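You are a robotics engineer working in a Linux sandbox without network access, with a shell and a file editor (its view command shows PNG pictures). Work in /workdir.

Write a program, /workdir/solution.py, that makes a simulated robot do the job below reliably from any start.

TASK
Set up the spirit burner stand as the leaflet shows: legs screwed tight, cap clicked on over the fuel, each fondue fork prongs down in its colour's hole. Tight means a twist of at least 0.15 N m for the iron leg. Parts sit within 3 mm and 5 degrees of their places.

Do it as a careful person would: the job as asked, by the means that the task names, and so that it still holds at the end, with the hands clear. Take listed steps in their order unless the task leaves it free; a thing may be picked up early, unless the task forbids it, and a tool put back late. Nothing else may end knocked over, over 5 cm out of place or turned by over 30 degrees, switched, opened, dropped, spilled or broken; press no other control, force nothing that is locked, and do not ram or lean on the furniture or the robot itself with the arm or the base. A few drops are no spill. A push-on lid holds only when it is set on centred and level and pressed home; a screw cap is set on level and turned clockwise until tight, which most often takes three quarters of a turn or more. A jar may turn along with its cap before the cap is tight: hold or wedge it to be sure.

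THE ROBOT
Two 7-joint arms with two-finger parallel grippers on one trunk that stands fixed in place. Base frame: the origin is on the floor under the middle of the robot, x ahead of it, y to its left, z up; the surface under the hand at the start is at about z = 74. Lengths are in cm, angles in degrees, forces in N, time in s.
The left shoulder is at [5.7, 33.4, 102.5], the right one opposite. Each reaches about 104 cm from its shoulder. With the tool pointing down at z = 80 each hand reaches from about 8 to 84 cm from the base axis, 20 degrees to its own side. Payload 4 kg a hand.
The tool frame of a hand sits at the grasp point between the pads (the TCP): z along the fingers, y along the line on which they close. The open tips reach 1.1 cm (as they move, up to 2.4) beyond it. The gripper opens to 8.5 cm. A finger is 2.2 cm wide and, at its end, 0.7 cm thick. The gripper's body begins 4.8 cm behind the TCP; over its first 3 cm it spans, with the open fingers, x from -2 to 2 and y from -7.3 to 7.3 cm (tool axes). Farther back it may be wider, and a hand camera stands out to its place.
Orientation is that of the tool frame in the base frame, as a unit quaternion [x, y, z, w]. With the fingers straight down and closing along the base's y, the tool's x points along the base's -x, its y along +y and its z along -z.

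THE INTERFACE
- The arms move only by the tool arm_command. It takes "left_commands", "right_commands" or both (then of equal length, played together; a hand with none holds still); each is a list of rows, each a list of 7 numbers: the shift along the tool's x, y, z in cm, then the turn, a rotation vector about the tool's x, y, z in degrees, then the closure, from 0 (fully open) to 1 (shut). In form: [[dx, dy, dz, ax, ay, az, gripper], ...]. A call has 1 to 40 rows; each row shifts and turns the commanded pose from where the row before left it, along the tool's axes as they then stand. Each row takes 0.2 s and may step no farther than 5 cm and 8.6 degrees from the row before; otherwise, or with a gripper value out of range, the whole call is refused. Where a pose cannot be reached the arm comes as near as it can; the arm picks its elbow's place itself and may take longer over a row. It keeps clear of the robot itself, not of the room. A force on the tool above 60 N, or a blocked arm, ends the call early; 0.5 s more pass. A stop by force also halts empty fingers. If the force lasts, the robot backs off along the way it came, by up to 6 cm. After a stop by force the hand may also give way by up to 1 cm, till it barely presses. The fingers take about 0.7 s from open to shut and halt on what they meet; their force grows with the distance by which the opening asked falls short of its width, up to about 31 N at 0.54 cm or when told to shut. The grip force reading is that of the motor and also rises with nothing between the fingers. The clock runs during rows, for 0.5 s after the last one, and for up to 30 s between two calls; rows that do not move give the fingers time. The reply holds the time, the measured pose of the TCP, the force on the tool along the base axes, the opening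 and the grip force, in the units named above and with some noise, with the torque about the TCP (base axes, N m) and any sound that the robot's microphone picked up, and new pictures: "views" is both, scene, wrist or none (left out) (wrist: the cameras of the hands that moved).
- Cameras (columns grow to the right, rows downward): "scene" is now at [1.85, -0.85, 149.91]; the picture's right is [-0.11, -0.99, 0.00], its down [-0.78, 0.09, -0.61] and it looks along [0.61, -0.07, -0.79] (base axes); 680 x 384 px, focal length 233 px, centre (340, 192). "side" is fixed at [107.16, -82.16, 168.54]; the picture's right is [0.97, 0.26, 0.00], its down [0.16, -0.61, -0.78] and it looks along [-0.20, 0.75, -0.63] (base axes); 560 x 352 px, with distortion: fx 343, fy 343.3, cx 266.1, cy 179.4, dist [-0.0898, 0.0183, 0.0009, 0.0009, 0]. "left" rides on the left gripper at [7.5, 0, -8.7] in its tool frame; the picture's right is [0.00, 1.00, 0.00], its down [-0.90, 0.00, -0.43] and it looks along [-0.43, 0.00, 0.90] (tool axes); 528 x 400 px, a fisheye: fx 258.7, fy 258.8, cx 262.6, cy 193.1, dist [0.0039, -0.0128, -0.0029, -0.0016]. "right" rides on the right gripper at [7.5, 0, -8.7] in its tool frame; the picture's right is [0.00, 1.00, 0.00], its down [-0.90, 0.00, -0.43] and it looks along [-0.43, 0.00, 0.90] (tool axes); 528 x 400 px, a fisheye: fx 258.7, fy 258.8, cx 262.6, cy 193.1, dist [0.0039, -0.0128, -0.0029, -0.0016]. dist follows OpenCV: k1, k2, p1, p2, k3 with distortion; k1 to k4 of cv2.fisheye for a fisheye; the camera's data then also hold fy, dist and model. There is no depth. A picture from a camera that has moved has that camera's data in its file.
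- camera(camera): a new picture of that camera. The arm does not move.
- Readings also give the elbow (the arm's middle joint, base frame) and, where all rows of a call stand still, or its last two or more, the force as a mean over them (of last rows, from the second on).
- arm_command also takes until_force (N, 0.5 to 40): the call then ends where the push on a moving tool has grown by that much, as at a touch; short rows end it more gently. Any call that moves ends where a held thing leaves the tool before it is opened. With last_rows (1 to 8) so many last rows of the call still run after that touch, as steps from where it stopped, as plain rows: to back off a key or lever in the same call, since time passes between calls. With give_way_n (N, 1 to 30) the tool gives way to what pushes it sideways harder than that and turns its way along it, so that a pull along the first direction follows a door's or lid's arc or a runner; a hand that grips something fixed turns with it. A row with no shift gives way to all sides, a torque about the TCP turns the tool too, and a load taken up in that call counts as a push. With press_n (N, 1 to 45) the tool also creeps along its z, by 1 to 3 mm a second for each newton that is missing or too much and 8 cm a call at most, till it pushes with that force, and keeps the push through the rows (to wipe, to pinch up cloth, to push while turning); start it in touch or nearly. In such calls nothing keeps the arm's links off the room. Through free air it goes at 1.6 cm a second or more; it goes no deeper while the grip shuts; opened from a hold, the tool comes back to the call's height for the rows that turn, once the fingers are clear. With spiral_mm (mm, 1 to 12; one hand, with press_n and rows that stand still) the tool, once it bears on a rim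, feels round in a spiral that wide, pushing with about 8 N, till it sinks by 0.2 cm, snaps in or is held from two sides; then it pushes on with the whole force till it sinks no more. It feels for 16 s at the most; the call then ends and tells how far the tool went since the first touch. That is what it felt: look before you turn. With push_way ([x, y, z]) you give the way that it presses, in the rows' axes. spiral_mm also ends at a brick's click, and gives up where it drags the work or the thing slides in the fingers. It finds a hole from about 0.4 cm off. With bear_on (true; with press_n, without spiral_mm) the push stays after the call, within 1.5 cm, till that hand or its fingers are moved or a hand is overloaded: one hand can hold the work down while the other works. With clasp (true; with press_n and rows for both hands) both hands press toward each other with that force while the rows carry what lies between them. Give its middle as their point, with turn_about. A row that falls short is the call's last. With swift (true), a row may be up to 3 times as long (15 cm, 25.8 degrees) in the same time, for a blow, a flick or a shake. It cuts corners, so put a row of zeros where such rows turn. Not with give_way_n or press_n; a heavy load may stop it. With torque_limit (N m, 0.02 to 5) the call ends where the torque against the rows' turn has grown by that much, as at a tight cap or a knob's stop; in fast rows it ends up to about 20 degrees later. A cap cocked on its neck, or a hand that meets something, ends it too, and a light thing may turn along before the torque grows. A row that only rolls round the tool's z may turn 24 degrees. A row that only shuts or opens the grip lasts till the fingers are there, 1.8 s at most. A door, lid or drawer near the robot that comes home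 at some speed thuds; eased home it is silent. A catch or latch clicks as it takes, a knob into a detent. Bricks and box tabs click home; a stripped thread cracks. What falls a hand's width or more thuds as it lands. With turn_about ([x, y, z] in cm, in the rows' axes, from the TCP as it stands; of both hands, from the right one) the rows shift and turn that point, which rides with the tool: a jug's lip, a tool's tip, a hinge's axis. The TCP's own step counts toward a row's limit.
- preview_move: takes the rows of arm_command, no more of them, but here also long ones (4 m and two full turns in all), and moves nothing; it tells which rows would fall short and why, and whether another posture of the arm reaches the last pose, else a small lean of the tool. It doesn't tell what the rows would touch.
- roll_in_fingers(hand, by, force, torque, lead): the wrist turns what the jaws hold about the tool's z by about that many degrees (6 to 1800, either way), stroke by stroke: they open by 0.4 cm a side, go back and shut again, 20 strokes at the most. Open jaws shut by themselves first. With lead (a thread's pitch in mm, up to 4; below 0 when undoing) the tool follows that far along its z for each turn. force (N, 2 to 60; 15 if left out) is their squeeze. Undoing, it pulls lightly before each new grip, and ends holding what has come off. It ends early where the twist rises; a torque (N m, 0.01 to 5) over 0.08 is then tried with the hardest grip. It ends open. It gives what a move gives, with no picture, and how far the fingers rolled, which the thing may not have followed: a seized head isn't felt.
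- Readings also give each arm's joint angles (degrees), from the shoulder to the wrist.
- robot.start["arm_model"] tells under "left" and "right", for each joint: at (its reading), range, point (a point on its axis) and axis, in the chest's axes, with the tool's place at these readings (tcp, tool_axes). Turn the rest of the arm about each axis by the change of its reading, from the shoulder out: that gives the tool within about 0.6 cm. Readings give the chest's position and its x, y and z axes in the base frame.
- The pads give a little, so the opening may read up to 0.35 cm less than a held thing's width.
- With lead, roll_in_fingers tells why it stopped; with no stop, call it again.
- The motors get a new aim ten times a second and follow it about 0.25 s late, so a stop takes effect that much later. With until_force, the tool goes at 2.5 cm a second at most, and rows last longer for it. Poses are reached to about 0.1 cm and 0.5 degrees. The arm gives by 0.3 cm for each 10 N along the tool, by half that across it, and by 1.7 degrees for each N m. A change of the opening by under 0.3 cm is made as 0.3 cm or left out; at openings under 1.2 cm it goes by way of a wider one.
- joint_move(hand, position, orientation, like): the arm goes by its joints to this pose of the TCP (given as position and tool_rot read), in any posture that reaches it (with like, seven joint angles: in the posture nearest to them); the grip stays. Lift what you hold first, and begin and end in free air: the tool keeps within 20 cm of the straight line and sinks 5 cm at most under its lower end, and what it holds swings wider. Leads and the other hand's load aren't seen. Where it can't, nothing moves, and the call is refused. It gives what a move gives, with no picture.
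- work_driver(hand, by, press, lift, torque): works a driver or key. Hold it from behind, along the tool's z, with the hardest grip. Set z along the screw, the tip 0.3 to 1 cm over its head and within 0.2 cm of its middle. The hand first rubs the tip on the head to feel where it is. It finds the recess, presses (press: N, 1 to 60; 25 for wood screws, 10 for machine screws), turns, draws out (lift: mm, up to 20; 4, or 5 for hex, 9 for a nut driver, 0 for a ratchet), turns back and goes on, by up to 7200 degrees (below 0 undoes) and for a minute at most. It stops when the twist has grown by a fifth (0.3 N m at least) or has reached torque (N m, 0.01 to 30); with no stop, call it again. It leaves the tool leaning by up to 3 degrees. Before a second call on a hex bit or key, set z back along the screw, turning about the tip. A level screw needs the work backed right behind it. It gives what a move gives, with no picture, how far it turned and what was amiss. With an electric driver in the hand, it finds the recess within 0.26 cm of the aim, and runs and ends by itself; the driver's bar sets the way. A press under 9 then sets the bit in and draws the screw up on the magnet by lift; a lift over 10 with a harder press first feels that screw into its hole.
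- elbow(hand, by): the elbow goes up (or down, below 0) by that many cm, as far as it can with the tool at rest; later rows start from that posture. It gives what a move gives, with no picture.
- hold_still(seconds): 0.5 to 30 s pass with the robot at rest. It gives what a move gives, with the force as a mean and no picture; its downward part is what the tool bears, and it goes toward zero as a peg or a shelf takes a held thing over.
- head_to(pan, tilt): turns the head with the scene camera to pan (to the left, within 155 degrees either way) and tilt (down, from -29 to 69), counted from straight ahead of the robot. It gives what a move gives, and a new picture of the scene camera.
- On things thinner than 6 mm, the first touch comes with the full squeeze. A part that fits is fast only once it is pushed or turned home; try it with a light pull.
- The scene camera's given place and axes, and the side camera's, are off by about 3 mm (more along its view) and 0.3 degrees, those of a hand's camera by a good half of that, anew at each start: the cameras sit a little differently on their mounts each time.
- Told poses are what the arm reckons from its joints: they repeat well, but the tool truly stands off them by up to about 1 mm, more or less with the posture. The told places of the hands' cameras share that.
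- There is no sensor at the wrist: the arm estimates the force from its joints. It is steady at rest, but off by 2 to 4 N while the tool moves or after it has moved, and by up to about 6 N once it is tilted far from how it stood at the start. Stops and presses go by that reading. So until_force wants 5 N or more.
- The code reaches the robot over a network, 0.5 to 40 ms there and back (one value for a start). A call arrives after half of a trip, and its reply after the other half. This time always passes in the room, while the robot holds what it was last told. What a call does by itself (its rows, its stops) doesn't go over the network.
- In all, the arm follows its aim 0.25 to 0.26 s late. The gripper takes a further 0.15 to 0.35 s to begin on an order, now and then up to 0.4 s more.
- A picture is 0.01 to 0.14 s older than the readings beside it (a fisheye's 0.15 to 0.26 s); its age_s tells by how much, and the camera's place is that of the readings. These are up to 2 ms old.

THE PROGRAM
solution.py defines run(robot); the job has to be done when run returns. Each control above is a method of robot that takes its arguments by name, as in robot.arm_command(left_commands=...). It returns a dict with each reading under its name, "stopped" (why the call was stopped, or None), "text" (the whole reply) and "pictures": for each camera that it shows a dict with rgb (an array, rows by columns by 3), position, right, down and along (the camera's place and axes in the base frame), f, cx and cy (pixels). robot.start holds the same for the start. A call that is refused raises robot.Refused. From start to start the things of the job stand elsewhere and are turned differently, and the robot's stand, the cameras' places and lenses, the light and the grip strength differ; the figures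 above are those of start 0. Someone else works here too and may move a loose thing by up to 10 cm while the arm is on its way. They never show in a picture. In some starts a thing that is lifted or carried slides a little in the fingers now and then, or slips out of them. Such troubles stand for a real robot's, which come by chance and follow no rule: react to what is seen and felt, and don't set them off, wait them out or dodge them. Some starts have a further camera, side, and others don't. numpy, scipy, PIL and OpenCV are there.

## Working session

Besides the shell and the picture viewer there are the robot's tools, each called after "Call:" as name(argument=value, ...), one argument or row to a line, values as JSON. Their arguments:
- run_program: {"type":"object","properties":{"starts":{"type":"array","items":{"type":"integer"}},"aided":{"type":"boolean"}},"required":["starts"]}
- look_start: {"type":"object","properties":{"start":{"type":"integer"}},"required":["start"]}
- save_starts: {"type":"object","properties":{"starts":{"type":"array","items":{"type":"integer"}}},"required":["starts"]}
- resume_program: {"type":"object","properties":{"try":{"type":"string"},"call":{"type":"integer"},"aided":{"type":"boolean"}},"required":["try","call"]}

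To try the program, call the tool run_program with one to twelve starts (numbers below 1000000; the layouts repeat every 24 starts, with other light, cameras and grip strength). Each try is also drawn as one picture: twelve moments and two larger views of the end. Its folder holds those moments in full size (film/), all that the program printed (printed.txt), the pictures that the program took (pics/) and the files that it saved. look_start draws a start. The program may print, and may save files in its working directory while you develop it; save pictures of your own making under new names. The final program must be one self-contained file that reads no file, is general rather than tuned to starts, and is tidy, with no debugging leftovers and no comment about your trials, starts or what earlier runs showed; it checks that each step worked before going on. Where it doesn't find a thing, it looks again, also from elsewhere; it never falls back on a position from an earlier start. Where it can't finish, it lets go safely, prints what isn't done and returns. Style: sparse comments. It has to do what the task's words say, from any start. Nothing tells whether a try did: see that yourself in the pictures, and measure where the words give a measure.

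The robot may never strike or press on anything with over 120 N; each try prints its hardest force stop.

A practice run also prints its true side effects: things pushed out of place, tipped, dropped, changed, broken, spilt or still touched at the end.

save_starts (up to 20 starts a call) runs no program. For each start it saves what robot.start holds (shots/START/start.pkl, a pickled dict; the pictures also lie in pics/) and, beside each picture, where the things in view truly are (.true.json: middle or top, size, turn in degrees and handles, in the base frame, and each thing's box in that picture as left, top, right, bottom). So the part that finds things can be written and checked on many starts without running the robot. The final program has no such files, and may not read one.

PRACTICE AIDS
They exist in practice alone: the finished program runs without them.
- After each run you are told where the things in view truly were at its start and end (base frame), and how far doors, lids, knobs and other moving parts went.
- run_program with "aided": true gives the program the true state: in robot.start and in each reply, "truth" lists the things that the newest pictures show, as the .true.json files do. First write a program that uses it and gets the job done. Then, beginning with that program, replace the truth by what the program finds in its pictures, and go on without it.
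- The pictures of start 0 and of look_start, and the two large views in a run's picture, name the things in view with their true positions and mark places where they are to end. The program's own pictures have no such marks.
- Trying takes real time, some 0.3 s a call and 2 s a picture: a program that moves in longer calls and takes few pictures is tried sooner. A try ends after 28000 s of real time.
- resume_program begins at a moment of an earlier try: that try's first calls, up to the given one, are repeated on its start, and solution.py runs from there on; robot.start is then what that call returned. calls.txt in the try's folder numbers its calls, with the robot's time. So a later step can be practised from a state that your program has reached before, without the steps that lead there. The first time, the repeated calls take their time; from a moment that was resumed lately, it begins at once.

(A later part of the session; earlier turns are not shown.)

```bash
cd /workdir && cat src/c_wpaint.py src/d_solid.py
```

```text
# Ranges of log(red / green), log(blue / green) and log brightness, all relative to the table top.
PAINTS = {
    "wood": ((-0.07, 0.07), (-0.07, 0.05), (-0.5, 0.3)),
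    "ground": ((-0.08, 0.2), (-0.2, 0.06), (-0.65, 0.3)),
    "cork": ((0.07, 0.22), (-0.11, 0.05), (-0.9, -0.28)),
    "pine": ((-0.03, 0.09), (-0.24, -0.12), (-0.5, 0.15)),
    "copper": ((0.28, 1.3), (-0.9, -0.08), (-2.4, -0.2)),
    "gel": ((-1.2, -0.35), (0.18, 0.48), (-0.7, 0.3)),
    "grey": ((-0.22, -0.04), (0.1, 0.3), (-0.75, 0.4)),
    "iron": ((-0.25, 0.2), (-0.3, 0.35), (-3.5, -0.85)),
    "hole": ((-0.3, 0.3), (-0.3, 0.35), (-3.5, -0.6)),
    "brass": ((-0.06, 0.3), (-1.3, -0.27), (-1.4, 0.15)),
    "orange": ((0.2, 0.6), (-0.8, -0.18), (-0.9, 0.15)),
    "cream": ((-0.14, -0.03), (-0.03, 0.1), (-0.5, 0.35)),
    "red": ((0.38, 1.2), (-0.12, 0.2), (-1.3, 0.0)),
    "yellow": ((-0.15, 0.15), (-1.4, -0.35), (-0.8, 0.25)),
    "green": ((-0.9, -0.28), (-0.6, -0.12), (-1.3, 0.05)),
    "blue": ((-0.55, -0.15), (0.4, 0.85), (-1.2, 0.05)),
}


def patch(paint, points, normals=(0, 0, 0)):
    """Points of one paint; with normals they count only where they face the eye."""
    points = np.array(points, float).reshape(-1, 3)
    return paint, points, np.broadcast_to(np.array(normals, float), points.shape)


def around(radius, z, count=12, centre=(0, 0)):
    return vec(*centre, z) + radius * heading(np.arange(count) * 360 / count)


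def lattice(xs, ys, zs):
    return np.stack(np.meshgrid(xs, ys, zs), -1).reshape(-1, 3).astype(float)


class Painted:
    """A view as maps of how well each pixel matches each paint."""

    def __init__(self, view, table_colour):
        self.view, self.maps = view, {}
        logs = np.log((view.rgb + 10) / (table_colour + 10)).astype(np.float32)
        self.shades = (logs[..., 0] - logs[..., 1], logs[..., 2] - logs[..., 1], logs.mean(2))

    def map(self, paint):
        if paint not in self.maps:
            off = sum((np.maximum(np.maximum(low - shade, shade - high), 0) / soft) ** 2
                      for shade, (low, high), soft in zip(self.shades, PAINTS[paint], (0.06, 0.06, 0.2)))
            self.maps[paint] = np.exp(-off).astype(np.float32)
        return self.maps[paint]

    def match(self, patches, stance, spots):
        """How well the patches agree with the picture at each spot: rows of x, y and yaw."""
        R = Rotation.from_rotvec(spots[:, 2:] * UP, degrees=True).as_matrix() @ stance.R
        p = np.c_[spots[:, :2], 0 * spots[:, 0]] + stance.p[2] * UP
        p += Rotation.from_rotvec(spots[:, 2:] * UP, degrees=True).apply(stance.p * [1, 1, 0])
        doubt = np.zeros(len(spots))
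        for paint, points, normals in patches:
            points = p[:, None] + points @ R.transpose(0, 2, 1)
            faces = ((self.view.pose.p - points) * (normals @ R.transpose(0, 2, 1))).sum(-1) >= 0
            pixels = self.view.project(points)
            seen = faces & self.view.sees(pixels)
            hits = (self.view.sample(self.map(paint), pixels) * seen).sum(1)
            doubt += (faces.sum(1) + 0.1) / (hits + 0.35 * (faces & ~seen).sum(1) + 0.01)
        return len(patches) / doubt

    def search(self, look, low, high, count=1):
        """The best matches within the corners low and high, as pairs of a score and a pose."""
        stance = Pose(-look.pivot * [1, 1, 0]) @ look.stance
        step = max(look.step, np.sqrt(np.prod(high - low) / 30000))
        spots = lattice(np.arange(low[0], high[0], step), np.arange(low[1], high[1], step), [0])
        score = self.match(look.keys, stance, spots)
        spots = spots[[i for i in np.argsort(-score)[:500] if score[i] > 0.35]]
        if not len(spots):
            return []
        yaws = np.arange(0, look.period, look.turn)
        spots = (spots[:, None] + yaws[:, None] * UP).reshape(-1, 3)
        patches, found = look.keys + look.patches, []
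        score = self.match(patches, stance, spots)
        for _ in range(count + 2):
            best = spots[np.argmax(score)]
            score[norm(spots[:, :2] - best[:2]) < 2.5] = 0
            for scale in (0.4, 0.2):
                near = np.arange(-3, 4) * scale
                trials = best + lattice(near * step, near * step, near * look.turn * (len(yaws) > 1))
                fine = self.match(patches, stance, trials)
                best = np.average(trials, 0, np.exp((fine - fine.max()) * 80))
            found.append((fine.max(), flat([*best[:2], 0], best[2]) @ stance))
        return sorted(found, key=lambda pair: -pair[0])


class Look:
    """How a thing is painted in one stance; the keys look the same at any yaw about the pivot."""

    def __init__(self, keys, patches=(), stance=flat([0, 0, TABLE]), pivot=(0, 0, 0), period=360, turn=10, step=0.6):
        self.keys, self.patches, self.stance = list(keys), list(patches), stance
        self.pivot = stance @ pivot
        self.period, self.turn, self.step = period if patches else turn, turn, step


class Solid:
    """A box, or an upright drum, in the frame of its thing."""

    def __init__(self, low, high, drum=False, bevel=0.0, R=np.eye(3)):
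        low, high = np.array(low, float), np.array(high, float)
        self.frame = Pose(R @ (low + high) / 2, R)
        self.half, self.drum, self.bevel = (high - low) / 2, drum, bevel

    def distance(self, pose, points):
        q = np.abs((pose @ self.frame).inverse() @ points)
        if self.drum:
            q = np.stack([np.hypot(q[..., 0], q[..., 1]), q[..., 2]], -1) - self.half[1:]
        else:
            q = q - self.half
        return norm(np.maximum(q, 0)) + np.minimum(q.max(-1), 0)

    def crossing(self, pose, points, eye):
        """Whether the line from the eye meets it before, and behind, each point."""
        local = (pose @ self.frame).inverse()
        a = local @ points
        d = unit(local @ eye - a) + 1e-9
        ends = np.sort([(-self.half - a) / d, (self.half - a) / d], 0)
        if self.drum:
            A, B = (d[:, :2] ** 2).sum(1), (a * d)[:, :2].sum(1)
            root = np.sqrt(np.maximum(B * B - A * ((a[:, :2] ** 2).sum(1) - self.half[0] ** 2), 0))
            ends[:, :, :2] = np.array([(-B - root) / A, (-B + root) / A])[..., None]
        enter, leave = ends[0].max(1), ends[1].min(1)
        met = leave > enter + 0.02
        return met & (leave > 0.15), met & (enter < -0.15)

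    def skin(self):
        """Points on its edges, 2 cm apart at the most."""
        steps = [np.linspace(-h, h, int(h) + 2) for h in self.half]
        if self.drum:
            ring = self.half[0] * heading(np.linspace(0, 360, int(3 * self.half[0]) + 4, endpoint=False))
            return self.frame @ np.concatenate([ring + z * UP for z in steps[2]])
        grid = np.array(list(itertools.product(*steps)))
        return self.frame @ grid[np.isclose(np.abs(grid), self.half).sum(1) >= 2]

    def outline(self, eye, tone, spacing=0.3):
        eye, core = self.frame.inverse() @ eye, self.half - self.bevel
        corners, lines = [], []
        if self.drum:
            out = heading(np.linspace(0, 360, int(2 * np.pi * core[0] / spacing) + 8, endpoint=False))
            corners = [(out * core[0] + end * core[2], np.cross(UP, out), out, end) for end in (UP, -UP)]
            if norm(eye[:2]) > self.half[0]:
                spread = np.degrees(np.arccos(self.half[0] / norm(eye[:2])))
                for side in heading(bearing(eye) + vec(spread, -spread)):
                    middle, rise = side * self.half[0], UP * max(core[2] - 0.15, 0)
                    lines.append(segment(middle - rise, middle + rise + 1e-3 * UP, side, tone, spacing))
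        else:
            for axis, s, t in itertools.product(range(3), (1, -1), (1, -1)):
                along, a, b = np.roll(np.eye(3), -axis, 0) * [[1], [s], [t]]
                steps = np.linspace(-1, 1, int(2 * core[axis] / spacing) + 3)[1:-1, None]
                corners.append(((a + b + steps * along) * core, along, a, b))
        for points, along, a, b in corners:
            to_a, to_b = (((eye - points) * n).sum(1, keepdims=True) for n in (a, b))
            out = unit(np.abs(to_b) * a + np.abs(to_a) * b)
            lines.append(edge(points + self.bevel * out, along, out, tone)[(to_a * to_b < 0)[:, 0]])
        return moved(np.concatenate(lines), self.frame)


def drum(radius, bottom, top, centre=(0, 0), bevel=0.0):
    x, y = centre
    return Solid([x - radius, y - radius, bottom], [x + radius, y + radius, top], True, bevel)


HERE = Pose([0, 0, 0])


def unhidden(edges, eye, solids):
    for solid in solids:
        edges = edges[~solid.crossing(HERE, edges[:, :3], eye)[0]]
    return edges


class Lathe:
    """A turned shape: rows of radius and height from the foot upward."""

    def __init__(self, *profile):
        self.profile = np.array([(0, profile[0][1]), *profile, (0, profile[-1][1])], float)

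    def first_met(self, points, ways):
        """The height at which each ray first runs into the shape, or -1."""
        track = points[:, None] + np.linspace(0.12, 10, 100)[:, None] * ways[:, None]
        radii = np.interp(track[..., 2], self.profile[:, 1], self.profile[:, 0], 0, 0)
        inside = norm(track[..., :2]) < radii - 0.02
        return np.where(inside.any(1), track[np.arange(len(track)), inside.argmax(1), 2], -1)

    def outline(self, eye, tone, spacing=0.2):
        """Its visible outline, and the height of what lies behind each edge."""
        lines, slopes = [], unit(np.diff(self.profile, axis=0))
        for (r, z), (next_r, next_z), (dr, dz) in zip(self.profile, self.profile[1:], slopes):
            cosine = (r + dr / dz * (eye[2] - z)) / norm(eye[:2]) if dz > 0 else 1
            for side in heading(bearing(eye) + np.degrees(np.arccos(cosine)) * vec(1, -1)) if abs(cosine) < 1 else ():
                lines.append(segment(side * r + z * UP, side * next_r + next_z * UP, side * dz - dr * UP, tone, spacing)[1:-1])
        for (r, z), below, above in zip(self.profile[1:], slopes, slopes[1:]):
            rim = circle(r, z, tone, count=int(2 * np.pi * r / spacing) + 8)
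            a, b = (rim[:, 6:9] * dz - dr * UP for dr, dz in (below, above))
            to_a, to_b = (((eye - rim[:, :3]) * n).sum(1, keepdims=True) for n in (a, b))
            rim[:, 6:9] = unit(np.abs(to_b) * a + np.abs(to_a) * b)
            lines.append(rim[(to_a * to_b < 0)[:, 0] & (below[0] * above[1] > below[1] * above[0])])
        edges = np.concatenate(lines)
        ways = unit(eye - edges[:, :3])
        seen = self.first_met(edges[:, :3], ways) < 0
        return edges[seen], self.first_met(edges[seen, :3], -ways[seen])
```

```bash
cd /workdir && cat src/e_parts.py
```

```text
BLUISH, REDDISH, ORANGE = vec(-1, 0, 1), vec(1, -1.25, 0), vec(1, -0.5, -1)
TINTS = {"red": vec(0.6, -1, 0), "yellow": vec(0.3, 0.4, -1), "green": vec(-1, 1, 0), "blue": vec(-1, 0, 1)}


def lying(p, yaw):
    return Pose(p, turn(UP, yaw) @ turn(Y, 90))


def pinch(point, yaw, tilt, width, floor):
    """The tool pose whose fingers close over the point and reach down to the floor height."""
    lean = np.sin(np.radians(tilt))
    tips = at_height(point, floor + 1.1 * abs(lean)) + 0.9 * lean * heading(yaw)
    return Pose(tips, tool_axes(yaw, tilt)).back(finger_tip(width))


class Hold:
    """Grips, in a part's frame, on a place of this width; the fingers open to gape around it."""

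    def __init__(self, pose, width, gape, grasps):
        self.width, self.gape = width, gape
        self.grips = [pose.inverse() @ tool for tool, _ in grasps]
        self.costs = np.array([cost for _, cost in grasps])


class Thing:
    """Something on the table. Its origin is the middle of its foot; symmetry is a turn that leaves it the same."""
    solids, looks, outline, farthest, symmetry = (), (), None, 100, 360
    pivot, slant, slack = vec(0, 0, 0), 8, vec(0.8, 0.8, 0, 0, 0, 6)

    def __init__(self, name):
        self.name, self.pose, self.home = name, None, None
        self.sure, self.hints, self.refuted, self.shun = False, [], [], []
        self.skin = np.concatenate([solid.skin() for solid in self.solids])
        self.middle = (self.skin.min(0) + self.skin.max(0)) / 2
        self.radius = norm(self.skin - self.middle).max()

    @property
    def centre(self):
        return self.pose @ self.middle

    def look_for(self, pose):
        return min(self.looks, key=lambda look: abs(look.stance.z[2] - pose.z[2]))

    def alike(self, a, b):
        """Whether two roughly found poses agree."""
        look = self.look_for(a)
        pivot, level = look.stance.inverse() @ look.pivot, look.stance.R[0]
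        turned = wrap(bearing(a.R @ level) - bearing(b.R @ level), look.period)
        return norm(a @ pivot - b @ pivot) < 3 and abs(turned) < 20 and abs(a.z[2] - b.z[2]) < 0.5

    def is_at(self, pose):
        return self.pose is not None and self.alike(pose, self.pose)

    def turned_right(self, pose, view):
        return pose

    def nearest(self, pose):
        """The same upright place, turned as near to the known pose as the symmetry allows."""
        if min(pose.z[2], self.pose.z[2]) < 0.7:
            return pose
        return pose @ flat([0, 0, 0], self.symmetry * round(wrap(self.pose.yaw - pose.yaw) / self.symmetry))

    def holds(self, pose, fine):
        """A fine hold is one that serves to fit the part, any other only to move it."""
        return [Hold(pose, self.width, self.gape, self.grasps(pose, fine))]


class Board(Thing):
    """Its origin lies under the burner's seat, its x points to the fork block."""
    plate = Solid([-9.93, -9.45, 0], [17.45, 9.45, 2], bevel=0.15)
    block = Solid([12.5, -8.2, 2], [16.5, 8.2, 7])
    seat = drum(3.05, 2, 2.7)
    studs = 6.4 * heading(vec(90, 210, 330)) + 2 * UP
    solids = (plate, block, seat, *(drum(0.235, 2, 2.8, stud[:2]) for stud in studs))
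    holes = {colour: vec(14.5, 4 * i - 6, 7.05) for i, colour in enumerate(TINTS)}
    width, gape, play, pivot = 6.1, 8.4, 2.0, vec(5, 0, 2)
    looks = [Look([patch("red", around(0.9, 7, 6, holes["red"][:2]))],
                  [*(patch(colour, around(0.9, 7, 6, hole[:2])) for colour, hole in list(holes.items())[1:]),
                   patch("cork", lattice([-9.1, -5, 0, 5], [-8.6, 8.6], [2])),
                   patch("wood", np.r_[lattice([-9, -4, 1, 6], [-11.8, 11.8], [1]), lattice([-12.3], [-8, 0, 8], [1])])],
                  pivot=holes["red"], turn=6)]

    def outline(self, eye):
        low = [self.plate.outline(eye, DARK, 1.0), self.seat.outline(eye, (DARK, BLUISH)),
               wall(circle(2.58, 2.7, (DARK, BLUISH), count=48, inward=True), 0.7, eye),
               *(stud.outline(eye, (BRIGHT, BLUISH)) for stud in self.solids[3:])]
        discs = [circle(1.35, 7.05, TINTS[colour], hole[:2], 24) for colour, hole in self.holes.items()]
        holes = [circle(0.47, 7.05, DARK, hole[:2], 12) for hole in self.holes.values()]
        return np.concatenate([unhidden(np.concatenate(low), eye, [self.block]), *discs, *holes])

    def grasps(self, pose, fine):
        return [(pinch(pose.p, yaw, tilt, self.width, pose.p[2] + 2.1), abs(tilt) / 30)
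                for yaw in range(0, 360, 15) for tilt in (0, 12, -12, 24, -24, 36, -36)]


class Leaflet(Thing):
    """Its origin is the middle of the sheet's lower edge, its x points to the reader."""
    sheet = Solid([-0.6, -21, 0], [0.2, 21, 29.9], R=turn(Y, -27))
    solids = (sheet, Solid([-19.5, -21, 0], [-7, 21, 12]), Solid([-7, -21, 0], [0, 21, 0.6]))
    farthest = 112
    across, lean = np.linspace(-20, 20, 7), turn(Y, -27).T
    looks = [Look([patch("grey", around(3, 0, 6, (-9.5, 0)))],
                  [patch("grey", lattice([0], across, [1, 4, 10, 16]) @ lean, X),
                   patch("grey", lattice([0], across, [22, 28.5]) @ lean, X),
                   patch("ground", lattice([1.5, 3.5], across, [0])),
                   patch("ground", lattice([0], [-22.5, 22.5], [1, 3, 5]) @ lean)], pivot=(-9.5, 0, 0), turn=8, step=2.5),
             Look([patch("grey", around(5, 0, 8, (-9.5, 0)))],
                  [patch("grey", lattice([-18.5, -12, -5], across, [0.3]), -X),
                   patch("ground", lattice([-20.5, 5], across, [0])),
                   patch("ground", lattice([-18, -13, -8], [-22.5, 22.5], [0]))], pivot=(-9.5, 0, 0), turn=8, step=2.5)]


class Rest(Thing):
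    solids = (Solid([-8.5, -8.5, 0], [8.5, 8.5, 1.55]),)
    looks = [Look([patch("pine", np.r_[around(3, 0.6, 8), around(6, 0.6)])],
                  [patch("pine", lattice([-7, -3.5, 0, 3.5, 7], [-8, -4.2, 0, 4.2, 8], [0.6])),
                   patch("wood", np.r_[lattice([-10, 10], [-8, -4.2, 0, 4.2, 8], [0.3]),
                                       lattice([-8, -4, 0, 4, 8], [-10, 10], [0.3])])], period=90, step=1.0)]


class Part(Thing):
    """A thing to be fitted. Steady and sliding say how far it may shift and turn between the fingers."""
    symmetry, play, tolerance = 0.1, 1.6, 0.4
    steady, sliding = vec(0.015, 0.05, 0.1, 0.2, 0.15, 0.2), vec(0.15, 0.1, 0.8, 0.5, 8, 0.5)

    def laid(self, spot):
        """The poses in which it may be put down at a spot on the table."""
        return self.stood(spot)

    def stood(self, spot):
        return [flat(spot, yaw) for yaw in range(0, 360, 30)]

    def trued(self, pose, view):
        return pose

    def places(self, goal):
        return [goal @ flat([0, 0, 0], yaw) for yaw in range(0, 360, max(15, self.symmetry))]


class Round(Part):
    grip_floor, slant, slack = 0.3, 30, vec(0.8, 0.8, 0, 0, 0, 0)

    def grasps(self, pose, fine):
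        tilts = (0, 12, -12) if fine else (0, 12, -12, 24, -24, 36, -36, 45, -45)
        floor = pose.p[2] + (self.grip_floor if fine else 0.3)
        return [(pinch(pose.p, yaw, tilt, self.width, floor), abs(tilt) / (8 if fine else 30))
                for yaw in range(0, 360, 15) for tilt in tilts]


class Cup(Round):
    solids = (drum(2.44, 0, 2.37),)
    width, gape, grip_floor, pivot = 4.9, 7.2, 0.95, 2 * UP
    looks = [Look([patch("copper", np.r_[around(2, 2.4), around(1, 2.4, 6)]), patch("ground", around(4.3, 1.2, 16))])]
    filled = False

    def outline(self, eye):
        rim = circle(2.44, 2.37, (DARK, BRIGHT), count=48)
        inside = circle(1.85, 3.2, BLUISH, count=36) if self.filled else circle(2.13, 2.37, (DARK, REDDISH), count=48)
        return np.r_[self.solids[0].outline(eye, (REDDISH, BLUISH)), rim[facing(rim, eye) > 0], inside]


class Tin(Round):
    solids = (drum(2.05, 0, 2.8),)
    width, gape, grip_floor, pivot = 4.1, 6.4, 1.5, 2.8 * UP
    looks = [Look([patch("gel", np.r_[around(1.4, 2.8), around(0.6, 2.8, 4)]), patch("ground", around(4, 2, 16))])]

    def outline(self, eye):
        return np.r_[circle(1.85, 2.8, BLUISH, count=48), circle(2.05, 2.8, (BLUISH, BRIGHT), count=24)]


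class Cap(Round):
    solids = (drum(2.85, 0, 2.2),)
    width, gape, pivot = 5.7, 7.8, 2.2 * UP
    looks = [Look([patch("grey", around(2.3, 2.2, 16)), patch("hole", around(0.25, 2.2, 3)),
                   patch("ground", around(4.4, 1.4, 16))])]

    def outline(self, eye):
        return np.r_[circle(2.85, 2.2, (BLUISH, BRIGHT), count=60), circle(0.72, 2.2, DARK, count=24)]


class Ring(Part):
    solids = (drum(7.8, 0, 0.82), drum(5.6, 0.82, 1.5))
    width, gape, symmetry = 4.05, 6.2, 120
    steady, sliding = vec(0.05, 0.1, 0.1, 1.5, 0.5, 0.5), vec(0.3, 0.15, 0.5, 6, 6, 3)
    holes = Board.studs - 1.18 * UP
    looks = [Look([patch("iron", np.r_[around(7.2, 1, 24), around(4.5, 1, 16)]), patch("ground", around(2.3, 0.5)),
                   patch("ground", around(9, 0.5, 24))], step=1.0)]

    def outline(self, eye):
        found = [self.solids[0].outline(eye, (DARK, BLUISH), 0.5),
                 wall(circle(3.75, 0.82, (DARK, BLUISH), count=48, inward=True), 0.82, eye)]
        for hole in self.holes:
            rim, slope = circle(0.42, 0.82, (DARK, BLUISH), hole[:2], 20, True), (eye - hole) / (eye - hole)[2]
            found.append(wall(rim, 0.82, eye)[np.abs(rim[:, 6:8] @ slope[:2]) >= slope[:2] @ slope[:2]])
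        return np.concatenate(found)

    def turned_right(self, pose, view):
        """The pose turned so that its holes lie where they show."""
        pixels = [view.project(pose @ around(radius, 0.6, 360)) for radius in (6.4, 5.75, 7.1)]
        hole, inner, outer = (view.sample(view.rgb, ring) for ring in pixels)
        odd = np.minimum(norm(hole - inner), norm(hole - outer)) * np.all([view.sees(ring) for ring in pixels], 0)
        odd = np.sqrt(ndimage.gaussian_filter1d(odd, 2, mode="wrap")).reshape(3, 120).sum(0)
        return pose @ flat([0, 0, 0], wrap(np.argmax(odd) - 90, 120))

    def grasps(self, pose, fine):
        """Across the flat, with one of the holes under the camera."""
        found = []
        for hole, side, off, tilt in itertools.product((90, 210, 330), (1, -1), (60, 45, 75, 30), (0, 12, -12, 24, -24)):
            way = pose.yaw + hole + side * off
            tool = pinch(pose.p + 5.78 * heading(way), way + 90 * side, tilt, self.width, pose.p[2] + 0.12)
            found.append((tool, abs(tilt) / (8 if fine else 30) + abs(off - 60) / 40))
        return found


class Pot(Part):
    """Its x points along the handle."""
    solids = (drum(6.42, 0, 6.2), Solid([6, -1.2, 3.7], [13.4, 1.2, 6.8]))
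    width, gape, symmetry, pivot = 0.48, 3.4, 360, 6 * UP
    steady, sliding = vec(0.05, 0.1, 0.1, 2, 0.5, 1), vec(0.3, 0.15, 0.6, 6, 8, 4)
    looks = [Look([patch("orange", around(6.17, 6.2, 24)), patch("cream", np.r_[around(5, 6.2), around(2.5, 6.2, 6)]),
                   patch("orange", around(6.3, 4, 24), around(1, -0.25, 24))],
                  [patch("orange", lattice([9, 10, 11, 12, 12.8], [-0.6, 0.6], [5.4]))], turn=8, step=0.8)]

    def outline(self, eye):
        root, end = vec(7.5, 0, 4.83), vec(12.8, 0, 5.5)
        aside = unit(np.cross(end - root, eye - root))
        handle = np.concatenate([segment(root + 0.98 * out, end + 1.19 * out, out, ORANGE, 0.3) for out in (aside, -aside)])
        rim = circle(6.4, 6.18, ORANGE, count=90)
        return np.r_[circle(5.92, 6.18, vec(-0.6, 0.5, 0.5), count=90), unhidden(handle, eye, self.solids[:1]),
                     rim[(facing(rim, eye) < -0.05) & (rim[:, 0] < 6)]]

    def grasps(self, pose, fine):
        """On the rim, best with the handle in the camera's sight."""
        found = []
        for way, side, tilt in itertools.product(range(60, 301, 15), (1, -1), (0, 12, -12, 24, -24)):
            tool = pinch(pose @ (6.15 * heading(way)), pose.yaw + way + 90 * side, tilt, self.width, pose.p[2] + 3.8)
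            found.append((tool, abs(tilt) / (10 if fine else 30) + (0 if 50 < side * wrap(way) < 125 else 1.5)))
        return found


class Leg(Part):
    solids = (drum(1.24, 0, 1.2), drum(0.56, 1.2, 5), drum(1.25, 5, 6.85), drum(0.7, 6.85, 8.5), drum(0.3, 8.5, 9.4))
    shape = Lathe((1.24, 0), (1.24, 0.95), (0.555, 1.57), (0.555, 4.98), (1.05, 4.98), (1.24, 5.2), (1.24, 6.6),
                  (1.0, 6.85), (0.555, 6.85), (0.7, 8.48), (0.31, 8.48), (0.31, 9.18), (0.1, 9.4))
    width, gape, pivot, slant = 2.48, 4.8, 4.7 * UP, 30
    looks = [Look([patch("brass", around(0.6, 5.95, 4))],
                  [patch("iron", lattice([0], [-0.7, 0, 0.7], [0.6])), patch("iron", lattice([0], [0], [2, 3, 4.1, 8])),
                   patch("ground", np.r_[lattice([0], [-2, 2], [2.6, 3.8, 9]), lattice([0], [0], [-1.8, 10.8])])],
                  lying([0, 0, TABLE + 1.25], 0), (0, 0, 5.95)),
             Look([patch("brass", around(1, 6.4, 8)), patch("iron", around(0.8, 0.8, 6)),
                   patch("iron", lattice([0], [0], [2, 3, 4, 8, 8.7])), patch("ground", around(3.2, 0, 12))])]

    def outline(self, eye):
        edges, behind = self.shape.outline(eye, DARK)
        brass, on_brass = (np.abs(z - 5.92) < 0.95 for z in (edges[:, 2], behind))
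        edges[brass, 9:] = np.tile([0.2, 0, -1], 2)
        return edges[(behind < 0) | on_brass & ~brass]

    def laid(self, spot):
        return [lying(spot + 1.25 * UP - 5 * heading(yaw), yaw) @ flat([0, 0, 0], roll)
                for yaw in range(0, 360, 30) for roll in (0, 24, -24)]

    def holds(self, pose, fine):
        """A lying leg can also be taken by its stem, with the hand leaning across it."""
        if fine or pose.z[2] > 0.7:
            return super().holds(pose, fine)
        stem, grasps = pose @ (3.3 * UP), []
        for roll, side in itertools.product((0, 14, -14, 21, -21, 27, -27, 31, -31), (0, 180)):
            beyond = (1.1 - 1.8 * abs(np.sin(np.radians(roll)))) / np.cos(np.radians(roll))
            tool = Pose(stem, turn(pose.z, roll) @ tool_axes(bearing(pose.z) + side))
            grasps.append((tool.back(finger_tip(1.1) - beyond), 1 + (roll / 15) ** 2))
        return [*super().holds(pose, fine), Hold(pose, 1.1, 2.1, grasps)]

    def grasps(self, pose, fine):
        collar = pose @ (5.95 * UP)
        if pose.z[2] > 0.7:
            return [(Pose(collar, tool_axes(yaw, tilt)).back(1.4), abs(tilt) / 30)
                    for yaw in range(0, 360, 15) for tilt in ((0,) if fine else (0, 15, -15, 30, -30, 45, -45))]
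        yaw, found = bearing(pose.z), []
        for tilt, side in itertools.product((45, 35, 25) if fine else range(-45, 46, 15), (0, 1)):
            tool = pinch(collar, yaw + 180 * side, tilt * (2 * side - 1), self.width, collar[2] - 1.1)
            found.append((tool, abs(tilt - 40 * fine) / 30))
        return found


class Fork(Part):
    """Its origin is between the points of the prongs, its z runs to the handle."""
    handle = Solid([-0.55, -0.55, 13], [0.55, 0.55, 22], bevel=0.1)
    solids = (handle, Solid([-0.2, -0.4, 0], [0.2, 0.4, 13]))
    width, gape, play, tolerance = 1.1, 3.0, 1.1, 2.5
    pivot, slack = 17.5 * UP, vec(0.8, 0.8, 0, 0, 0, 6)

    def __init__(self, colour):
        super().__init__(colour + " fork")
        self.colour = colour
        self.looks = [Look([patch(colour, [0, 0, 17.5])],
                           [patch(colour, lattice([0], [0], np.linspace(13.4, 21.6, 9))),
                            patch("ground", np.r_[lattice([0], [-1.5, 1.5], [14, 17.5, 21]), lattice([0], [0], [23.2])])],
                           lying([0, 0, TABLE + 0.55], 0), self.pivot, 180, 6, 0.5)]

    def outline(self, eye):
        shaft = unhidden(wire(2.8 * UP, 12.6 * UP, 0.42, eye), eye, [self.handle])
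        handle = self.handle.outline(eye, TINTS[self.colour], 0.25)
        ends = handle[np.abs(handle[:, 5]) < 0.5]
        return np.r_[handle, ends, ends, shaft]

    def turned_right(self, pose, view):
        """The lying pose, or its reverse about the handle if the shaft shows on the other side."""
        def shaft_seen(turned):
            trials = (pose.about(pose @ self.pivot, turn(UP, turned + off)) for off in range(-6, 7))
            return max(np.median(edge_profiles(view, wire(3 * UP, 12 * UP, 0.42, trial.inverse() @ view.pose.p),
                                               trial, 2)[3], 0).max() for trial in trials)

        return pose.about(pose @ self.pivot, turn(UP, max((0, 180), key=shaft_seen)))

    def prongs(self, pose, view):
        """The point, in the fork's frame, where the middle of the prongs shows, and how plainly they show."""
        ys, zs = np.arange(-30, 31) * 0.025, np.arange(-120, 220) * 0.05
        pixels = view.project(pose @ lattice([0], ys, zs)).reshape(len(ys), len(zs), 2)
        strip = ndimage.gaussian_filter(view.sample(view.rgb, pixels), (1, 1.5, 0))

        def line(at, aside):
            left, middle, right = (strip[24 + at + k:37 + at + k] for k in (-aside, 0, aside))
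            odd = np.minimum(norm(middle - left), norm(middle - right)) - norm(left - right) / 3
            return np.tanh(10 * np.maximum(odd, 0) / (middle.mean(2) + 25)) * view.sees(pixels)[24:37]

        pair, shaft = (ndimage.uniform_filter1d(shown, 51, axis=1, mode="constant")
                       for shown in (np.sqrt(line(-12, 9) * line(12, 9)) + line(-12, 9) + line(12, 9),
                                     np.max([line(at, 15) for at in (-4, 0, 4)], 0)))
        score = pair / 3 + 0.4 * (np.roll(shaft, -51, 1) - shaft)
        likely = score - 0.25 * np.tanh(((zs - 1.15) / 1.5) ** 2)
        near = np.exp(30 * (likely - likely.max()))
        i, j = ndimage.center_of_mass(near * (near > 0.1))
        return vec(0, ys[24] + 0.025 * i, zs[0] + 0.05 * j), score[round(i), round(j)]

    def trued(self, pose, view):
        """The pose swung about the handle's front end so that the prongs lie where they show."""
        seen, plain = self.prongs(pose, view)
        if plain < 0.25:
            return pose
        front, eye = pose @ (13 * UP), view.pose.p
        ray = unit(pose @ seen - eye)
        reach = ray @ (front - eye)
        point = eye + ray * (reach + np.sqrt(max(11.85 ** 2 - norm(eye + reach * ray - front) ** 2, 0)))
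        return pose.about(front, align(-pose.z, point - front))

    def laid(self, spot):
        return [lying(spot + 0.55 * UP - 13 * heading(yaw), yaw) for yaw in range(0, 360, 30)]

    def stood(self, spot):
        return []

    def grasps(self, pose, fine):
        """A fine one leans toward the prongs, so that they stay in the camera's sight."""
        point, yaw = pose @ (15.8 * UP), bearing(pose.z)
        if fine:
            floor = max(point[2] - 1.1, TABLE + 0.1)
            return [(pinch(point, yaw, -tilt, self.width, floor), abs(tilt - 45) / 15) for tilt in (50, 45, 40)]
        return [(pinch(point, yaw + side, tilt, self.width, point[2] - 0.42), abs(tilt) / 30)
                for tilt in range(-45, 46, 15) for side in (0, 180)]


class World:
    def __init__(self):
        self.board, self.leaflet, self.rest = Board("board"), Leaflet("leaflet"), Rest("fork rest")
        self.cup, self.tin, self.cap = Cup("burner cup"), Tin("fuel tin"), Cap("burner cap")
        self.legs = [Leg(f"leg {number}") for number in (1, 2, 3)]
        self.ring, self.pot = Ring("pot ring"), Pot("caquelon")
        self.forks = [Fork(colour) for colour in Board.holes]
        self.parts = [self.cup, self.tin, self.cap, *self.legs, self.ring, self.pot, *self.forks]
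        self.things = [self.board, self.leaflet, self.rest, *self.parts]
        self.low, self.high = vec(14, -90), vec(112, 90)

    def known(self, skip=()):
        return [thing for thing in self.things if thing.pose is not None and thing not in skip]

    def put(self, thing, pose):
        """Sets a thing's pose; the fitted parts go along with the board."""
        thing.pose = pose
        if thing.home is not None:
            thing.home = self.board.pose.inverse() @ pose
        for part in self.parts:
            if thing is self.board and part.home is not None:
                part.pose = pose @ part.home

    def room(self, points, radii, skip=(), most=4.0):
        """The gap between each set of spheres and the things, up to most."""
        shape = points.shape[:-1]
        points, radii = points.reshape(-1, 3), np.broadcast_to(radii, shape).ravel()
        gap = np.full(len(points), most)
        low = np.flatnonzero(points[:, 2] - radii < TABLE + 28 + most)
        points, radii = points[low], radii[low]
        for thing in self.known(skip):
            near = np.flatnonzero(((points - thing.centre) ** 2).sum(1) < (thing.radius + radii + most) ** 2)
            for solid in set(thing.solids) - set(skip) if len(near) else ():
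                gap[low[near]] = np.minimum(gap[low[near]], solid.distance(thing.pose, points[near]) - radii[near])
        return gap.reshape(shape).min(-1)

    def in_sight(self, points, eye, skip=()):
        seen = np.ones(len(points), bool)
        for thing in self.known(skip):
            for solid in thing.solids:
                seen &= ~solid.crossing(thing.pose, points, eye)[0]
        return seen
```

```bash
cd /workdir && cat src/f_plan.py src/g_arm.py src/h_sight.py
```

```text
SWIVELS = (-30, -5, -55, -80, 20)
TRUNK = (Solid([-25, -17, 0], [9, 17, 165]), drum(7, 0, 109, (6, 33.3)), drum(7, 0, 109, (6, -33.3)))
PALM = np.array([(0, y, -6.8, 2.3) for y in (-1, 1)]
                + [(x, y, -10.4, 3.3) for x in (-2.7, 1.3) for y in (-1.6, 1.6)]
                + [(x, 0, -10.4, 2.9) for x in (5.5, 8)]
                + [(x, y, -15.2, 3.5) for x in (2, 5) for y in (-2.2, 2.2)]
                + [(0, 0, -15, 5), (0, 0, -19.5, 5.2), (0, 0, -24, 5.5)])
ROUGH_HAND = np.array([(0, 0, -3, 6.5), (2, 0, -12, 9), (0, 0, -22, 7)])


def hand_spheres(opening, load=None):
    """Rows of x, y, z and radius in the tool frame: both fingers, the palm and what is held."""
    half, tip = opening / 2, finger_tip(opening)
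    finger = np.array([(x, half + 0.38, tip - z, 0.38) for x in (-0.85, 0, 0.85) for z in (0.28, 1.4, 2.7)]
                      + [(0, half + 0.8, tip - 1.7, 0.7), (0, half + 0.9, tip - 3.1, 0.8),
                         (-0.8, half + 1, tip - 4.8, 1.3), (0.8, half + 1, tip - 4.8, 1.3),
                         (0, half + 2, tip - 5.2, 1.5), (0, half / 2 + 3.3, -6.3, 2.1)])
    held = np.zeros((0, 4)) if load is None else np.c_[load.in_tool @ load.part.skin, 0 * load.part.skin[:, 0]]
    return np.concatenate([finger, finger * [1, -1, 1, 1], PALM, held])


def carried(spheres, p, R):
    return p[..., None, :] + spheres[:, :3] @ np.swapaxes(R, -1, -2)


class Load:
    def __init__(self, part, in_tool, hold):
        self.part, self.in_tool, self.hold = part, in_tool, hold


class Planner:
    """Finds postures and ways for one arm among the things and past the other arm."""

    def __init__(self, hand, chain, world):
        self.chain, self.world = chain, world
        self.side = 1 if hand == "left" else -1
        p, R = vec(34, 56 * self.side, 107), tool_axes(100 * self.side)
        self.parked = chain.inverse(p[None], R[None], -30, False)[0][0]

    def pose(self, q):
        _, _, p, R = self.chain.forward(q[None])
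        return Pose(p[0], R[0])

    def links(self, q):
        """Spheres along the upper arm, forearm and hand, and the tool's pose."""
        joints, _, p, R = self.chain.forward(q)
        shoulder, elbow, wrist = (joints[:, None, j] for j in (1, 3, 5))
        upper = shoulder + (elbow - shoulder) * vec(0.3, 0.55, 0.8, 1)[:, None]
        fore = elbow + (wrist - elbow) * vec(0.25, 0.5, 0.75, 1)[:, None]
        radii = np.r_[8, 8, 8, 8.5, 7, 7, 7, 7.5, ROUGH_HAND[:, 3]]
        return np.concatenate([upper, fore, carried(ROUGH_HAND, p, R)], 1), radii, p, R

    def arm_room(self, q, others):
        points, radii, p, R = self.links(q)
        gap = self.world.room(points[:, 2:8], radii[2:8])
        for solid in TRUNK:
            gap = np.minimum(gap, (solid.distance(HERE, points[:, 5:]) - radii[5:]).min(1))
        gap = np.minimum(gap, (points[:, :8, 2] - radii[:8]).min(1) - TABLE - 4)
        own = norm(points[:, 8:, None] - points[:, None, :2]) - radii[8:, None] - radii[:2]
        other = norm(points[:, :, None] - others[:, :3]) - radii[:, None] - others[:, 3]
        return np.min([gap, own.min((1, 2)), other.min((1, 2)) - 1], 0), p, R

    def hand_room(self, p, R, spheres, skip):
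        points = carried(spheres, p, R)
        return self.world.room(points, spheres[:, 3], skip), (points[..., 2] - spheres[:, 3]).min(-1) - TABLE

    def postures(self, runs, hands, others, near, skip=()):
        """The cost and the first joint angles of the best posture that lasts through each run of poses.

        Hands gives, for each pose of a run, the hand's spheres and the room that they need.
        """
        p, R = (np.array([[getattr(pose, key) for pose in run] for run in runs]) for key in "pR")
        cost, best = np.full(len(runs), np.inf), np.zeros((len(runs), 7))
        span = norm(p + R @ self.chain.wrist_in_tool - self.chain.points[1])
        live = np.flatnonzero(((span > 25) & (span < 72.7)).all(1))
        tight = np.zeros(len(runs))
        for i, (spheres, need) in enumerate(hands):
            gap, height = self.hand_room(p[live, i], R[live, i], spheres, skip)
            tight[live] = np.maximum(tight[live], 0.6 / (0.3 + np.maximum(gap - need, 0)))
            live = live[(gap >= need) & (height > -0.05)]
        for swivel, flip in itertools.product(SWIVELS if len(live) else (), (False, True)):
            q, exact = self.chain.inverse(p[live].reshape(-1, 3), R[live].reshape(-1, 3, 3), swivel, flip)
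            q, exact = q.reshape(len(live), -1, 7), exact.reshape(len(live), -1).all(1)
            margin, bend = self.chain.margin(q).min((1, 2)), np.abs(q[..., 5]).min(1)
            good = np.flatnonzero(exact & (margin > 3) & (bend > 12) & (np.ptp(q, axis=1).max(1) < 45))
            if not len(good):
                continue
            gap = self.arm_room(q[good].reshape(-1, 7), others)[0].reshape(len(good), -1).min(1)
            price = (12 / margin[good] + 12 / bend[good] + abs(swivel + 30) / 60 + 0.4 * flip + tight[live[good]]
                     + joint_distance(q[good, 0], near) / 200 + np.where(gap > 0.5, 1 / (0.5 + np.abs(gap)), np.inf))
            better = price < cost[live[good]]
            cost[live[good[better]]], best[live[good[better]]] = price[better], q[good[better], 0]
        return cost, best

    def route(self, start, goal, spheres, others, load, rng):
        """Joint angles to pass through, by a lazily checked roadmap; None if there is no way."""
        skip = [load.part] if load else []
        level = load and isinstance(load.part, (Round, Ring, Pot))

        def measures(q):
            arm_gap, p, R = self.arm_room(q, others)
            gap, height = self.hand_room(p, R, spheres, skip)
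            lean = np.degrees(np.arccos(np.clip((R @ load.in_tool.z)[:, 2], -1, 1))) if level else 0 * gap
            return np.c_[gap, arm_gap, height, -lean], p

        at_ends, ends = measures(np.array([start, goal]))
        wanted = vec(2.0, 1.0, 3.0 if load else 9.0, min(at_ends[:, 3]) - 6)

        def free(q):
            if not len(q):
                return np.zeros(0, bool)
            found, p = measures(q)
            ramps = at_ends - 0.3 + vec(0.15, 0.1, 0.4, 0)*norm(p[:, None] - ends)[..., None] + vec(0, 0, 0, 99)
            return (found >= np.minimum(wanted, ramps.min(1))).all(1)

        nodes, verdict = np.array([start, goal]), {}
        for count in (0, 150, 400, 800):
            if count:
                extra = self.scatter(start, goal, count, rng)
                nodes = np.r_[nodes, extra[free(extra)]]
            length = joint_distance(nodes[:, None], nodes)
            length = 12 + length + length ** 2 / 300
            for (i, j), good in verdict.items():
                length[i, j] = length[j, i] = length[i, j] if good else np.inf
            for _ in range(150):
                before = dijkstra(length, indices=1, return_predecessors=True)[1]
                if before[0] < 0:
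                    break
                way = [0]
                while way[-1] != 1:
                    way.append(before[way[-1]])
                for i, j in zip(way, way[1:]):
                    if (i, j) not in verdict:
                        steps = int(joint_distance(nodes[i], nodes[j]) / 1.5) + 3
                        verdict[i, j] = free(np.linspace(nodes[i], nodes[j], steps)).all()
                    if not verdict[i, j]:
                        length[i, j] = length[j, i] = np.inf
                        break
                else:
                    return nodes[way[1:]]
        return None

    def scatter(self, start, goal, count, rng):
        """Postures above and around the straight way between two."""
        a, b = self.pose(start), self.pose(goal)
        part = np.clip(rng.uniform(-0.3, 1.3, count), 0, 1)
        wild = (rng.random(count) < 0.6) * rng.random(count)
        p = a.p + part[:, None] * (b.p - a.p) + wild[:, None] * rng.normal(0, 14, (count, 3)) * [1, 1, 0]
        p[:, 2] = np.minimum(p[:, 2] + 34 * rng.random(count) ** 2, 120)
        R = a.R @ Rotation.from_rotvec(part[:, None] * a.twist_to(b), degrees=True).as_matrix()
        R = Rotation.from_rotvec((wild * rng.uniform(-4, 4, count))[:, None] * UP).as_matrix() @ R
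        swivel = start[2] + part * (goal[2] - start[2]) + wild * rng.normal(0, 25, count)
        q, exact = self.chain.inverse(p, R, swivel, np.where(rng.random(count) < part, goal[5], start[5]) < 0)
        return q[exact & (self.chain.margin(q).min(1) > 3) & (np.abs(q[:, 5]) > 8) & (np.abs(p[:, 1]) < 64)]


def joint_distance(a, b):
    return norm((a - b) * [1, 1, 0.6, 0.8, 0.5, 0.6, 0.35])


class Slipped(Failed):
    pass


class Moved(Failed):
    pass


class Link:
    """The robot, with its newest readings."""

    def __init__(self, robot):
        self.robot, self.readings, self.sounds = robot, dict(robot.start), []

    def call(self, control, **arguments):
        try:
            reply = getattr(self.robot, control)(**arguments)
        except self.robot.Refused as refusal:
            raise Failed(f"{control} was refused: {refusal}") from None
        self.readings.update(reply)
        if reply.get("heard"):
            self.sounds.append(str(reply["heard"]))
        return reply


GRIPPER_EDGES = np.concatenate([
    segment(np.multiply(a, mirror), np.multiply(b, mirror), np.multiply(out, mirror), DARK, norm(np.subtract(a, b)) / 5.5)
    for mirror in ((1, 1, 1), (1, -1, 1))
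    for a, b, out in (((0.7, -4.26, 1.04), (-0.4, -4.26, 1.04), Y), ((-1.01, -4.26, 0.16), (-1.02, -4.26, -2.05), Y),
                      ((0.86, -5.48, -0.26), (0.78, -5.54, -1.92), -Y), ((1.27, -7.28, -4.52), (1.23, -7.09, -6.33), -Y),
                      ((1.93, -2.75, -5.18), (1.97, -2.27, -5.74), Y), ((1.92, -3.51, -6.04), (1.9, -2.88, -6.79), -Y),
                      ((-1.08, -6.04, -5.06), (-1.1, -5.87, -6.39), Y), ((1.36, -1.31, -5.07), (1.36, -0.79, -5.07), UP),
                      ((1.35, -0.53, -5.12), (1.39, -0.13, -5.25), UP))])


class Arm:
    def __init__(self, hand, link, world):
        start = link.readings
        chest = Pose(start["chest position"], np.array(start["chest axes"]).T)
        self.hand, self.link, self.world = hand, link, world
        self.planner = Planner(hand, Kinematics(start["arm_model"][hand], chest), world)
        self.other, self.load = None, None
        self.closure = 1 - min(self.opening / 8.5, 1)
        self.mount, self.own_views = MOUNT, []
        self.rng = np.random.default_rng(1)

    def read(self, name):
        return np.array(self.link.readings[f"{self.hand}_{name}"], float)

    @property
    def pose(self):
        return Pose(self.read("position"), Rotation.from_quat(self.read("tool_rot")).as_matrix())

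    @property
    def joints(self):
        return self.read("joint angles")

    @property
    def opening(self):
        return float(self.read("opening"))

    @property
    def is_parked(self):
        return joint_distance(self.joints, self.planner.parked) < 15

    def spheres(self, joints=None):
        points, radii, _, _ = self.planner.links((self.joints if joints is None else joints)[None])
        return np.c_[points[0], radii]

    def call(self, control, **arguments):
        reply = self.link.call(control, **arguments)
        if self.load:
            part = self.load.part
            if self.opening < 0.6 * self.load.hold.width - 0.1:
                self.load, part.sure = None, False
                raise Slipped(f"the {part.name} slipped out of the fingers")
            part.pose = self.pose @ self.load.in_tool
        return reply

    def rows(self, rows, **options):
        rows = [[*map(float, row), float(self.closure)] for row in rows]
        for first in range(0, len(rows), 40):
            reply = self.call("arm_command", **{f"{self.hand}_commands": rows[first:first + 40]}, **options)
            if reply["stopped"]:
                break
        return reply

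    def line(self, goal, step=2.0, **options):
        """Moves straight; tells whether it was stopped on the way."""
        start = self.pose
        twist, shift = start.twist_to(goal), goal.p - start.p
        count = int(max(norm(shift) / step, norm(twist) / 6)) + 1
        rows = [[*start.toward(goal, i / count).R.T @ shift / count, *twist / count] for i in range(count)]
        return bool(self.rows(rows, **options)["stopped"])

    def settle(self, goal):
        """Works off what the last move left over; tells whether the tool bears on something."""
        free = self.read("force")
        for _ in range(4):
            if norm(goal.p - self.pose.p) < 0.025 and norm(self.pose.twist_to(goal)) < 0.15:
                break
            self.line(goal)
            if norm(self.read("force") - free) > 9:
                return True
        return False

    def grip(self, opening):
        self.closure = float(np.clip(1 - opening / 8.5, 0, 1))
        self.rows(np.zeros((2, 6)))

    def release(self, opening):
        self.load = None
        self.grip(opening)

    def travel(self, goal):
        """Goes to these joint angles by a free way."""
        for attempt in range(3):
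            if joint_distance(self.joints, goal) < 0.3:
                return
            spheres = hand_spheres(self.opening, self.load)
            way = self.planner.route(self.joints, goal, spheres, self.other.spheres(), self.load, self.rng)
            if way is None:
                raise Failed(f"the {self.hand} arm finds no free way")
            try:
                for corner in way:
                    pieces = int(joint_distance(self.joints, corner) / 70) + 1
                    for q in np.linspace(self.joints, corner, pieces + 1)[1:]:
                        self.swing(q)
                return
            except Failed as trouble:
                if isinstance(trouble, Slipped) or attempt == 2:
                    raise

    def swing(self, q):
        pose = self.planner.pose(q)
        reply = self.call("joint_move", hand=self.hand, position=pose.p.tolist(), like=q.tolist(),
                          orientation=Rotation.from_matrix(pose.R).as_quat().tolist())
        if reply["stopped"]:
            raise Failed(f"the {self.hand} arm was stopped: {reply['stopped']}")

    def park(self):
        if not self.is_parked:
            self.travel(self.planner.parked)

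    def look(self):
        self.call("hold_still", seconds=0.5)
        picture = self.call("camera", camera=self.hand)["pictures"][self.hand]
        if self.opening > 8.45 and len(self.own_views) < 8:
            self.calibrate(picture)
        return View(picture, self.mount, self.opening)

    def calibrate(self, picture):
        """Finds how the camera sits on the hand from the open gripper's outline."""
        view = View(picture)
        view.pose = MOUNT
        self.own_views.append(view)
        slack = [0.25, 0.25, 0.3, 0.2, 0.2, 0.2]
        fit = Fit(self.own_views, lambda eye: GRIPPER_EDGES, HERE, slack, (18, 10, 5, 3, 2), HERE)
        if fit.score > 0.5:
            self.mount = fit.pose.inverse() @ MOUNT


BALL = unit(box_edges([-1, -1, -1], [1, 1, 1], 3))
WIDE, NARROW = (20, 12, 7, 4, 2.5), (6, 3.5, 2.5, 2)


class Sight:
    """Keeps the world's poses in line with the pictures."""

    def __init__(self, world, arms=()):
        self.world, self.arms = world, arms

    def painted(self, view, skip=()):
        """The view's paints, with the arms and the things not skipped blanked out."""
        view = copy.copy(view)
        view.free = view.free.copy()
        for arm in self.arms:
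            if view.tool is None or norm(arm.pose.p - view.tool.p) > 5:
                for *centre, radius in arm.spheres():
                    if (centre - view.pose.p) @ view.pose.z > radius + 3:
                        view.hide(centre + radius * BALL, 1)
        for thing in self.world.known(skip):
            self.blank(view, thing)
        points = lattice(np.arange(28, 92, 1.5), np.arange(-57, 58, 1.5), [TABLE])
        points = points[self.world.room(points[:, None], 0.0, [self.world.leaflet]) > 1]
        pixels = view.project(points)
        near = view.sees(pixels) & (norm(points - view.pose.p) < 1.6 * (view.pose.p[2] - TABLE))
        colours = view.sample(view.rgb, pixels)[near]
        return Painted(view, np.median(colours if len(colours) > 20 else view.rgb[view.free > 0], 0))

    def blank(self, view, thing):
        solids = {self.world.board: [Board.block], self.world.rest: []}.get(thing, thing.solids)
        if thing is self.world.leaflet:
            solids = [Leaflet.sheet, Solid([-19.5, -21, 0], [0, 21, 0.3])]
        for solid in solids:
            points = thing.pose @ solid.skin()
            points = points[unit(points - view.pose.p) @ view.pose.z > 0.25]
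            if len(points) > 2:
                view.hide(points, 0)

    def matches(self, thing, painted, low, high, count, least):
        found = [match for look in thing.looks for match in painted.search(look, low, high, count)]
        poses = [self.raised(thing, pose, painted.view.pose.p)
                 for score, pose in sorted(found, key=lambda match: -match[0]) if score > least]
        twins = [other for other in self.world.known([thing]) if type(other) is type(thing) is Leg]
        return [thing.turned_right(pose, painted.view) for pose in poses if not any(leg.is_at(pose) for leg in twins)]

    def raised(self, thing, pose, eye):
        """A pose found as if on the table, moved along the line of sight if it lies on something."""
        point = pose @ thing.pivot
        for base in (self.world.board, self.world.rest):
            if base.pose is not None and isinstance(thing, Part):
                height = 2 * base.solids[0].half[2]
                shift = (eye - point) * height / (eye[2] - point[2])
                if base.solids[0].distance(base.pose, at_height(point + shift, TABLE + 1)) < 0:
                    return pose + shift
        return pose

    def find_table(self, view):
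        """Bounds the table top by the stretch in which most is wood, along x and along y."""
        world, painted = self.world, self.painted(view)
        xs, ys = (np.arange(world.low[i], world.high[i]) for i in (0, 1))
        wood = view.sample(painted.map("wood"), view.project(lattice(xs, ys, [TABLE]))).reshape(len(ys), len(xs))
        for i, places, share in ((0, xs, wood[np.abs(ys) < 45].mean(0)), (1, ys, wood[:, np.abs(xs - 60) < 30].mean(1))):
            total = np.cumsum(share - 0.3)
            last = np.argmax(total - np.minimum.accumulate(total))
            world.low[i], world.high[i] = places[np.argmin(total[:last + 1])], places[last]

    def survey(self, view, wanted=None, least=0.55):
        """Looks for the loose things in a wide view; those that are not where they were become unsure."""
        world = self.world
        order = [world.leaflet, world.board, world.pot, world.ring, world.rest, *world.forks,
                 world.cup, world.tin, world.cap, *world.legs]
        loose = [thing for thing in order if thing.home is None and thing in (wanted or order)]
        painted = self.painted(view, loose)
        for thing in sorted(loose, key=lambda thing: not thing.sure):
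            if thing.pose is not None and self.still_shows(thing, painted):
                self.blank(painted.view, thing)
                continue
            high = np.minimum(world.high - 2, [thing.farthest, 90])
            poses = [pose for pose in self.matches(thing, painted, world.low + 2, high, 4, least)
                     if not any(thing.alike(pose, other) for other in thing.refuted)]
            if thing.sure:
                thing.sure, thing.hints = False, poses[:2]
            elif poses:
                world.put(thing, poses[0])
                self.blank(painted.view, thing)

    def still_shows(self, thing, painted):
        look = thing.look_for(thing.pose)
        point = thing.pose @ look.stance.inverse() @ look.pivot
        point = painted.view.on_level(painted.view.project(point), look.pivot[2])
        return any(thing.is_at(pose) for pose in self.matches(thing, painted, point[:2] - 2, point[:2] + 2, 1, 0.42))

    def fit(self, thing, views, pose, slack, reaches, frame=None, skip=()):
        return Fit(views, thing.outline, pose, slack, reaches, frame or Pose(pose @ thing.pivot),
                   lambda points, eye: self.world.in_sight(points, eye, [thing, *skip]))

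    def locate(self, thing, view, reach=13):
        """Finds a thing near its known place in a hand's view; tells whether it did."""
        def tried(pose, reaches):
            for _ in range(2):
                fit = self.fit(thing, [view], pose, thing.slack, reaches)
                pose, reaches = fit.pose, NARROW
                if isinstance(thing, Ring) and not (thing.sure and thing.is_at(pose)):
                    pose = thing.turned_right(pose, view)
            return fit

        best = tried(thing.pose, NARROW if thing.sure else WIDE)
        if best.score < 0.7 and reach:
            middle = (thing.pose @ thing.pivot)[:2]
            for pose in self.matches(thing, self.painted(view, [thing]), middle - reach, middle + reach, 1, 0.3)[:3]:
                best = max(best, tried(pose, WIDE), key=lambda fit: fit.score)
        for shift in 1.2 * heading(np.arange(0, 360, 60)) if best.score < 0.5 and not thing.sure else ():
            best = max(best, tried(thing.pose + shift, WIDE[1:]), key=lambda fit: fit.score)
        self.last = best
        if best.score < 0.5:
            return False
        self.world.put(thing, thing.nearest(best.pose))
        thing.sure = True
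        return True
```

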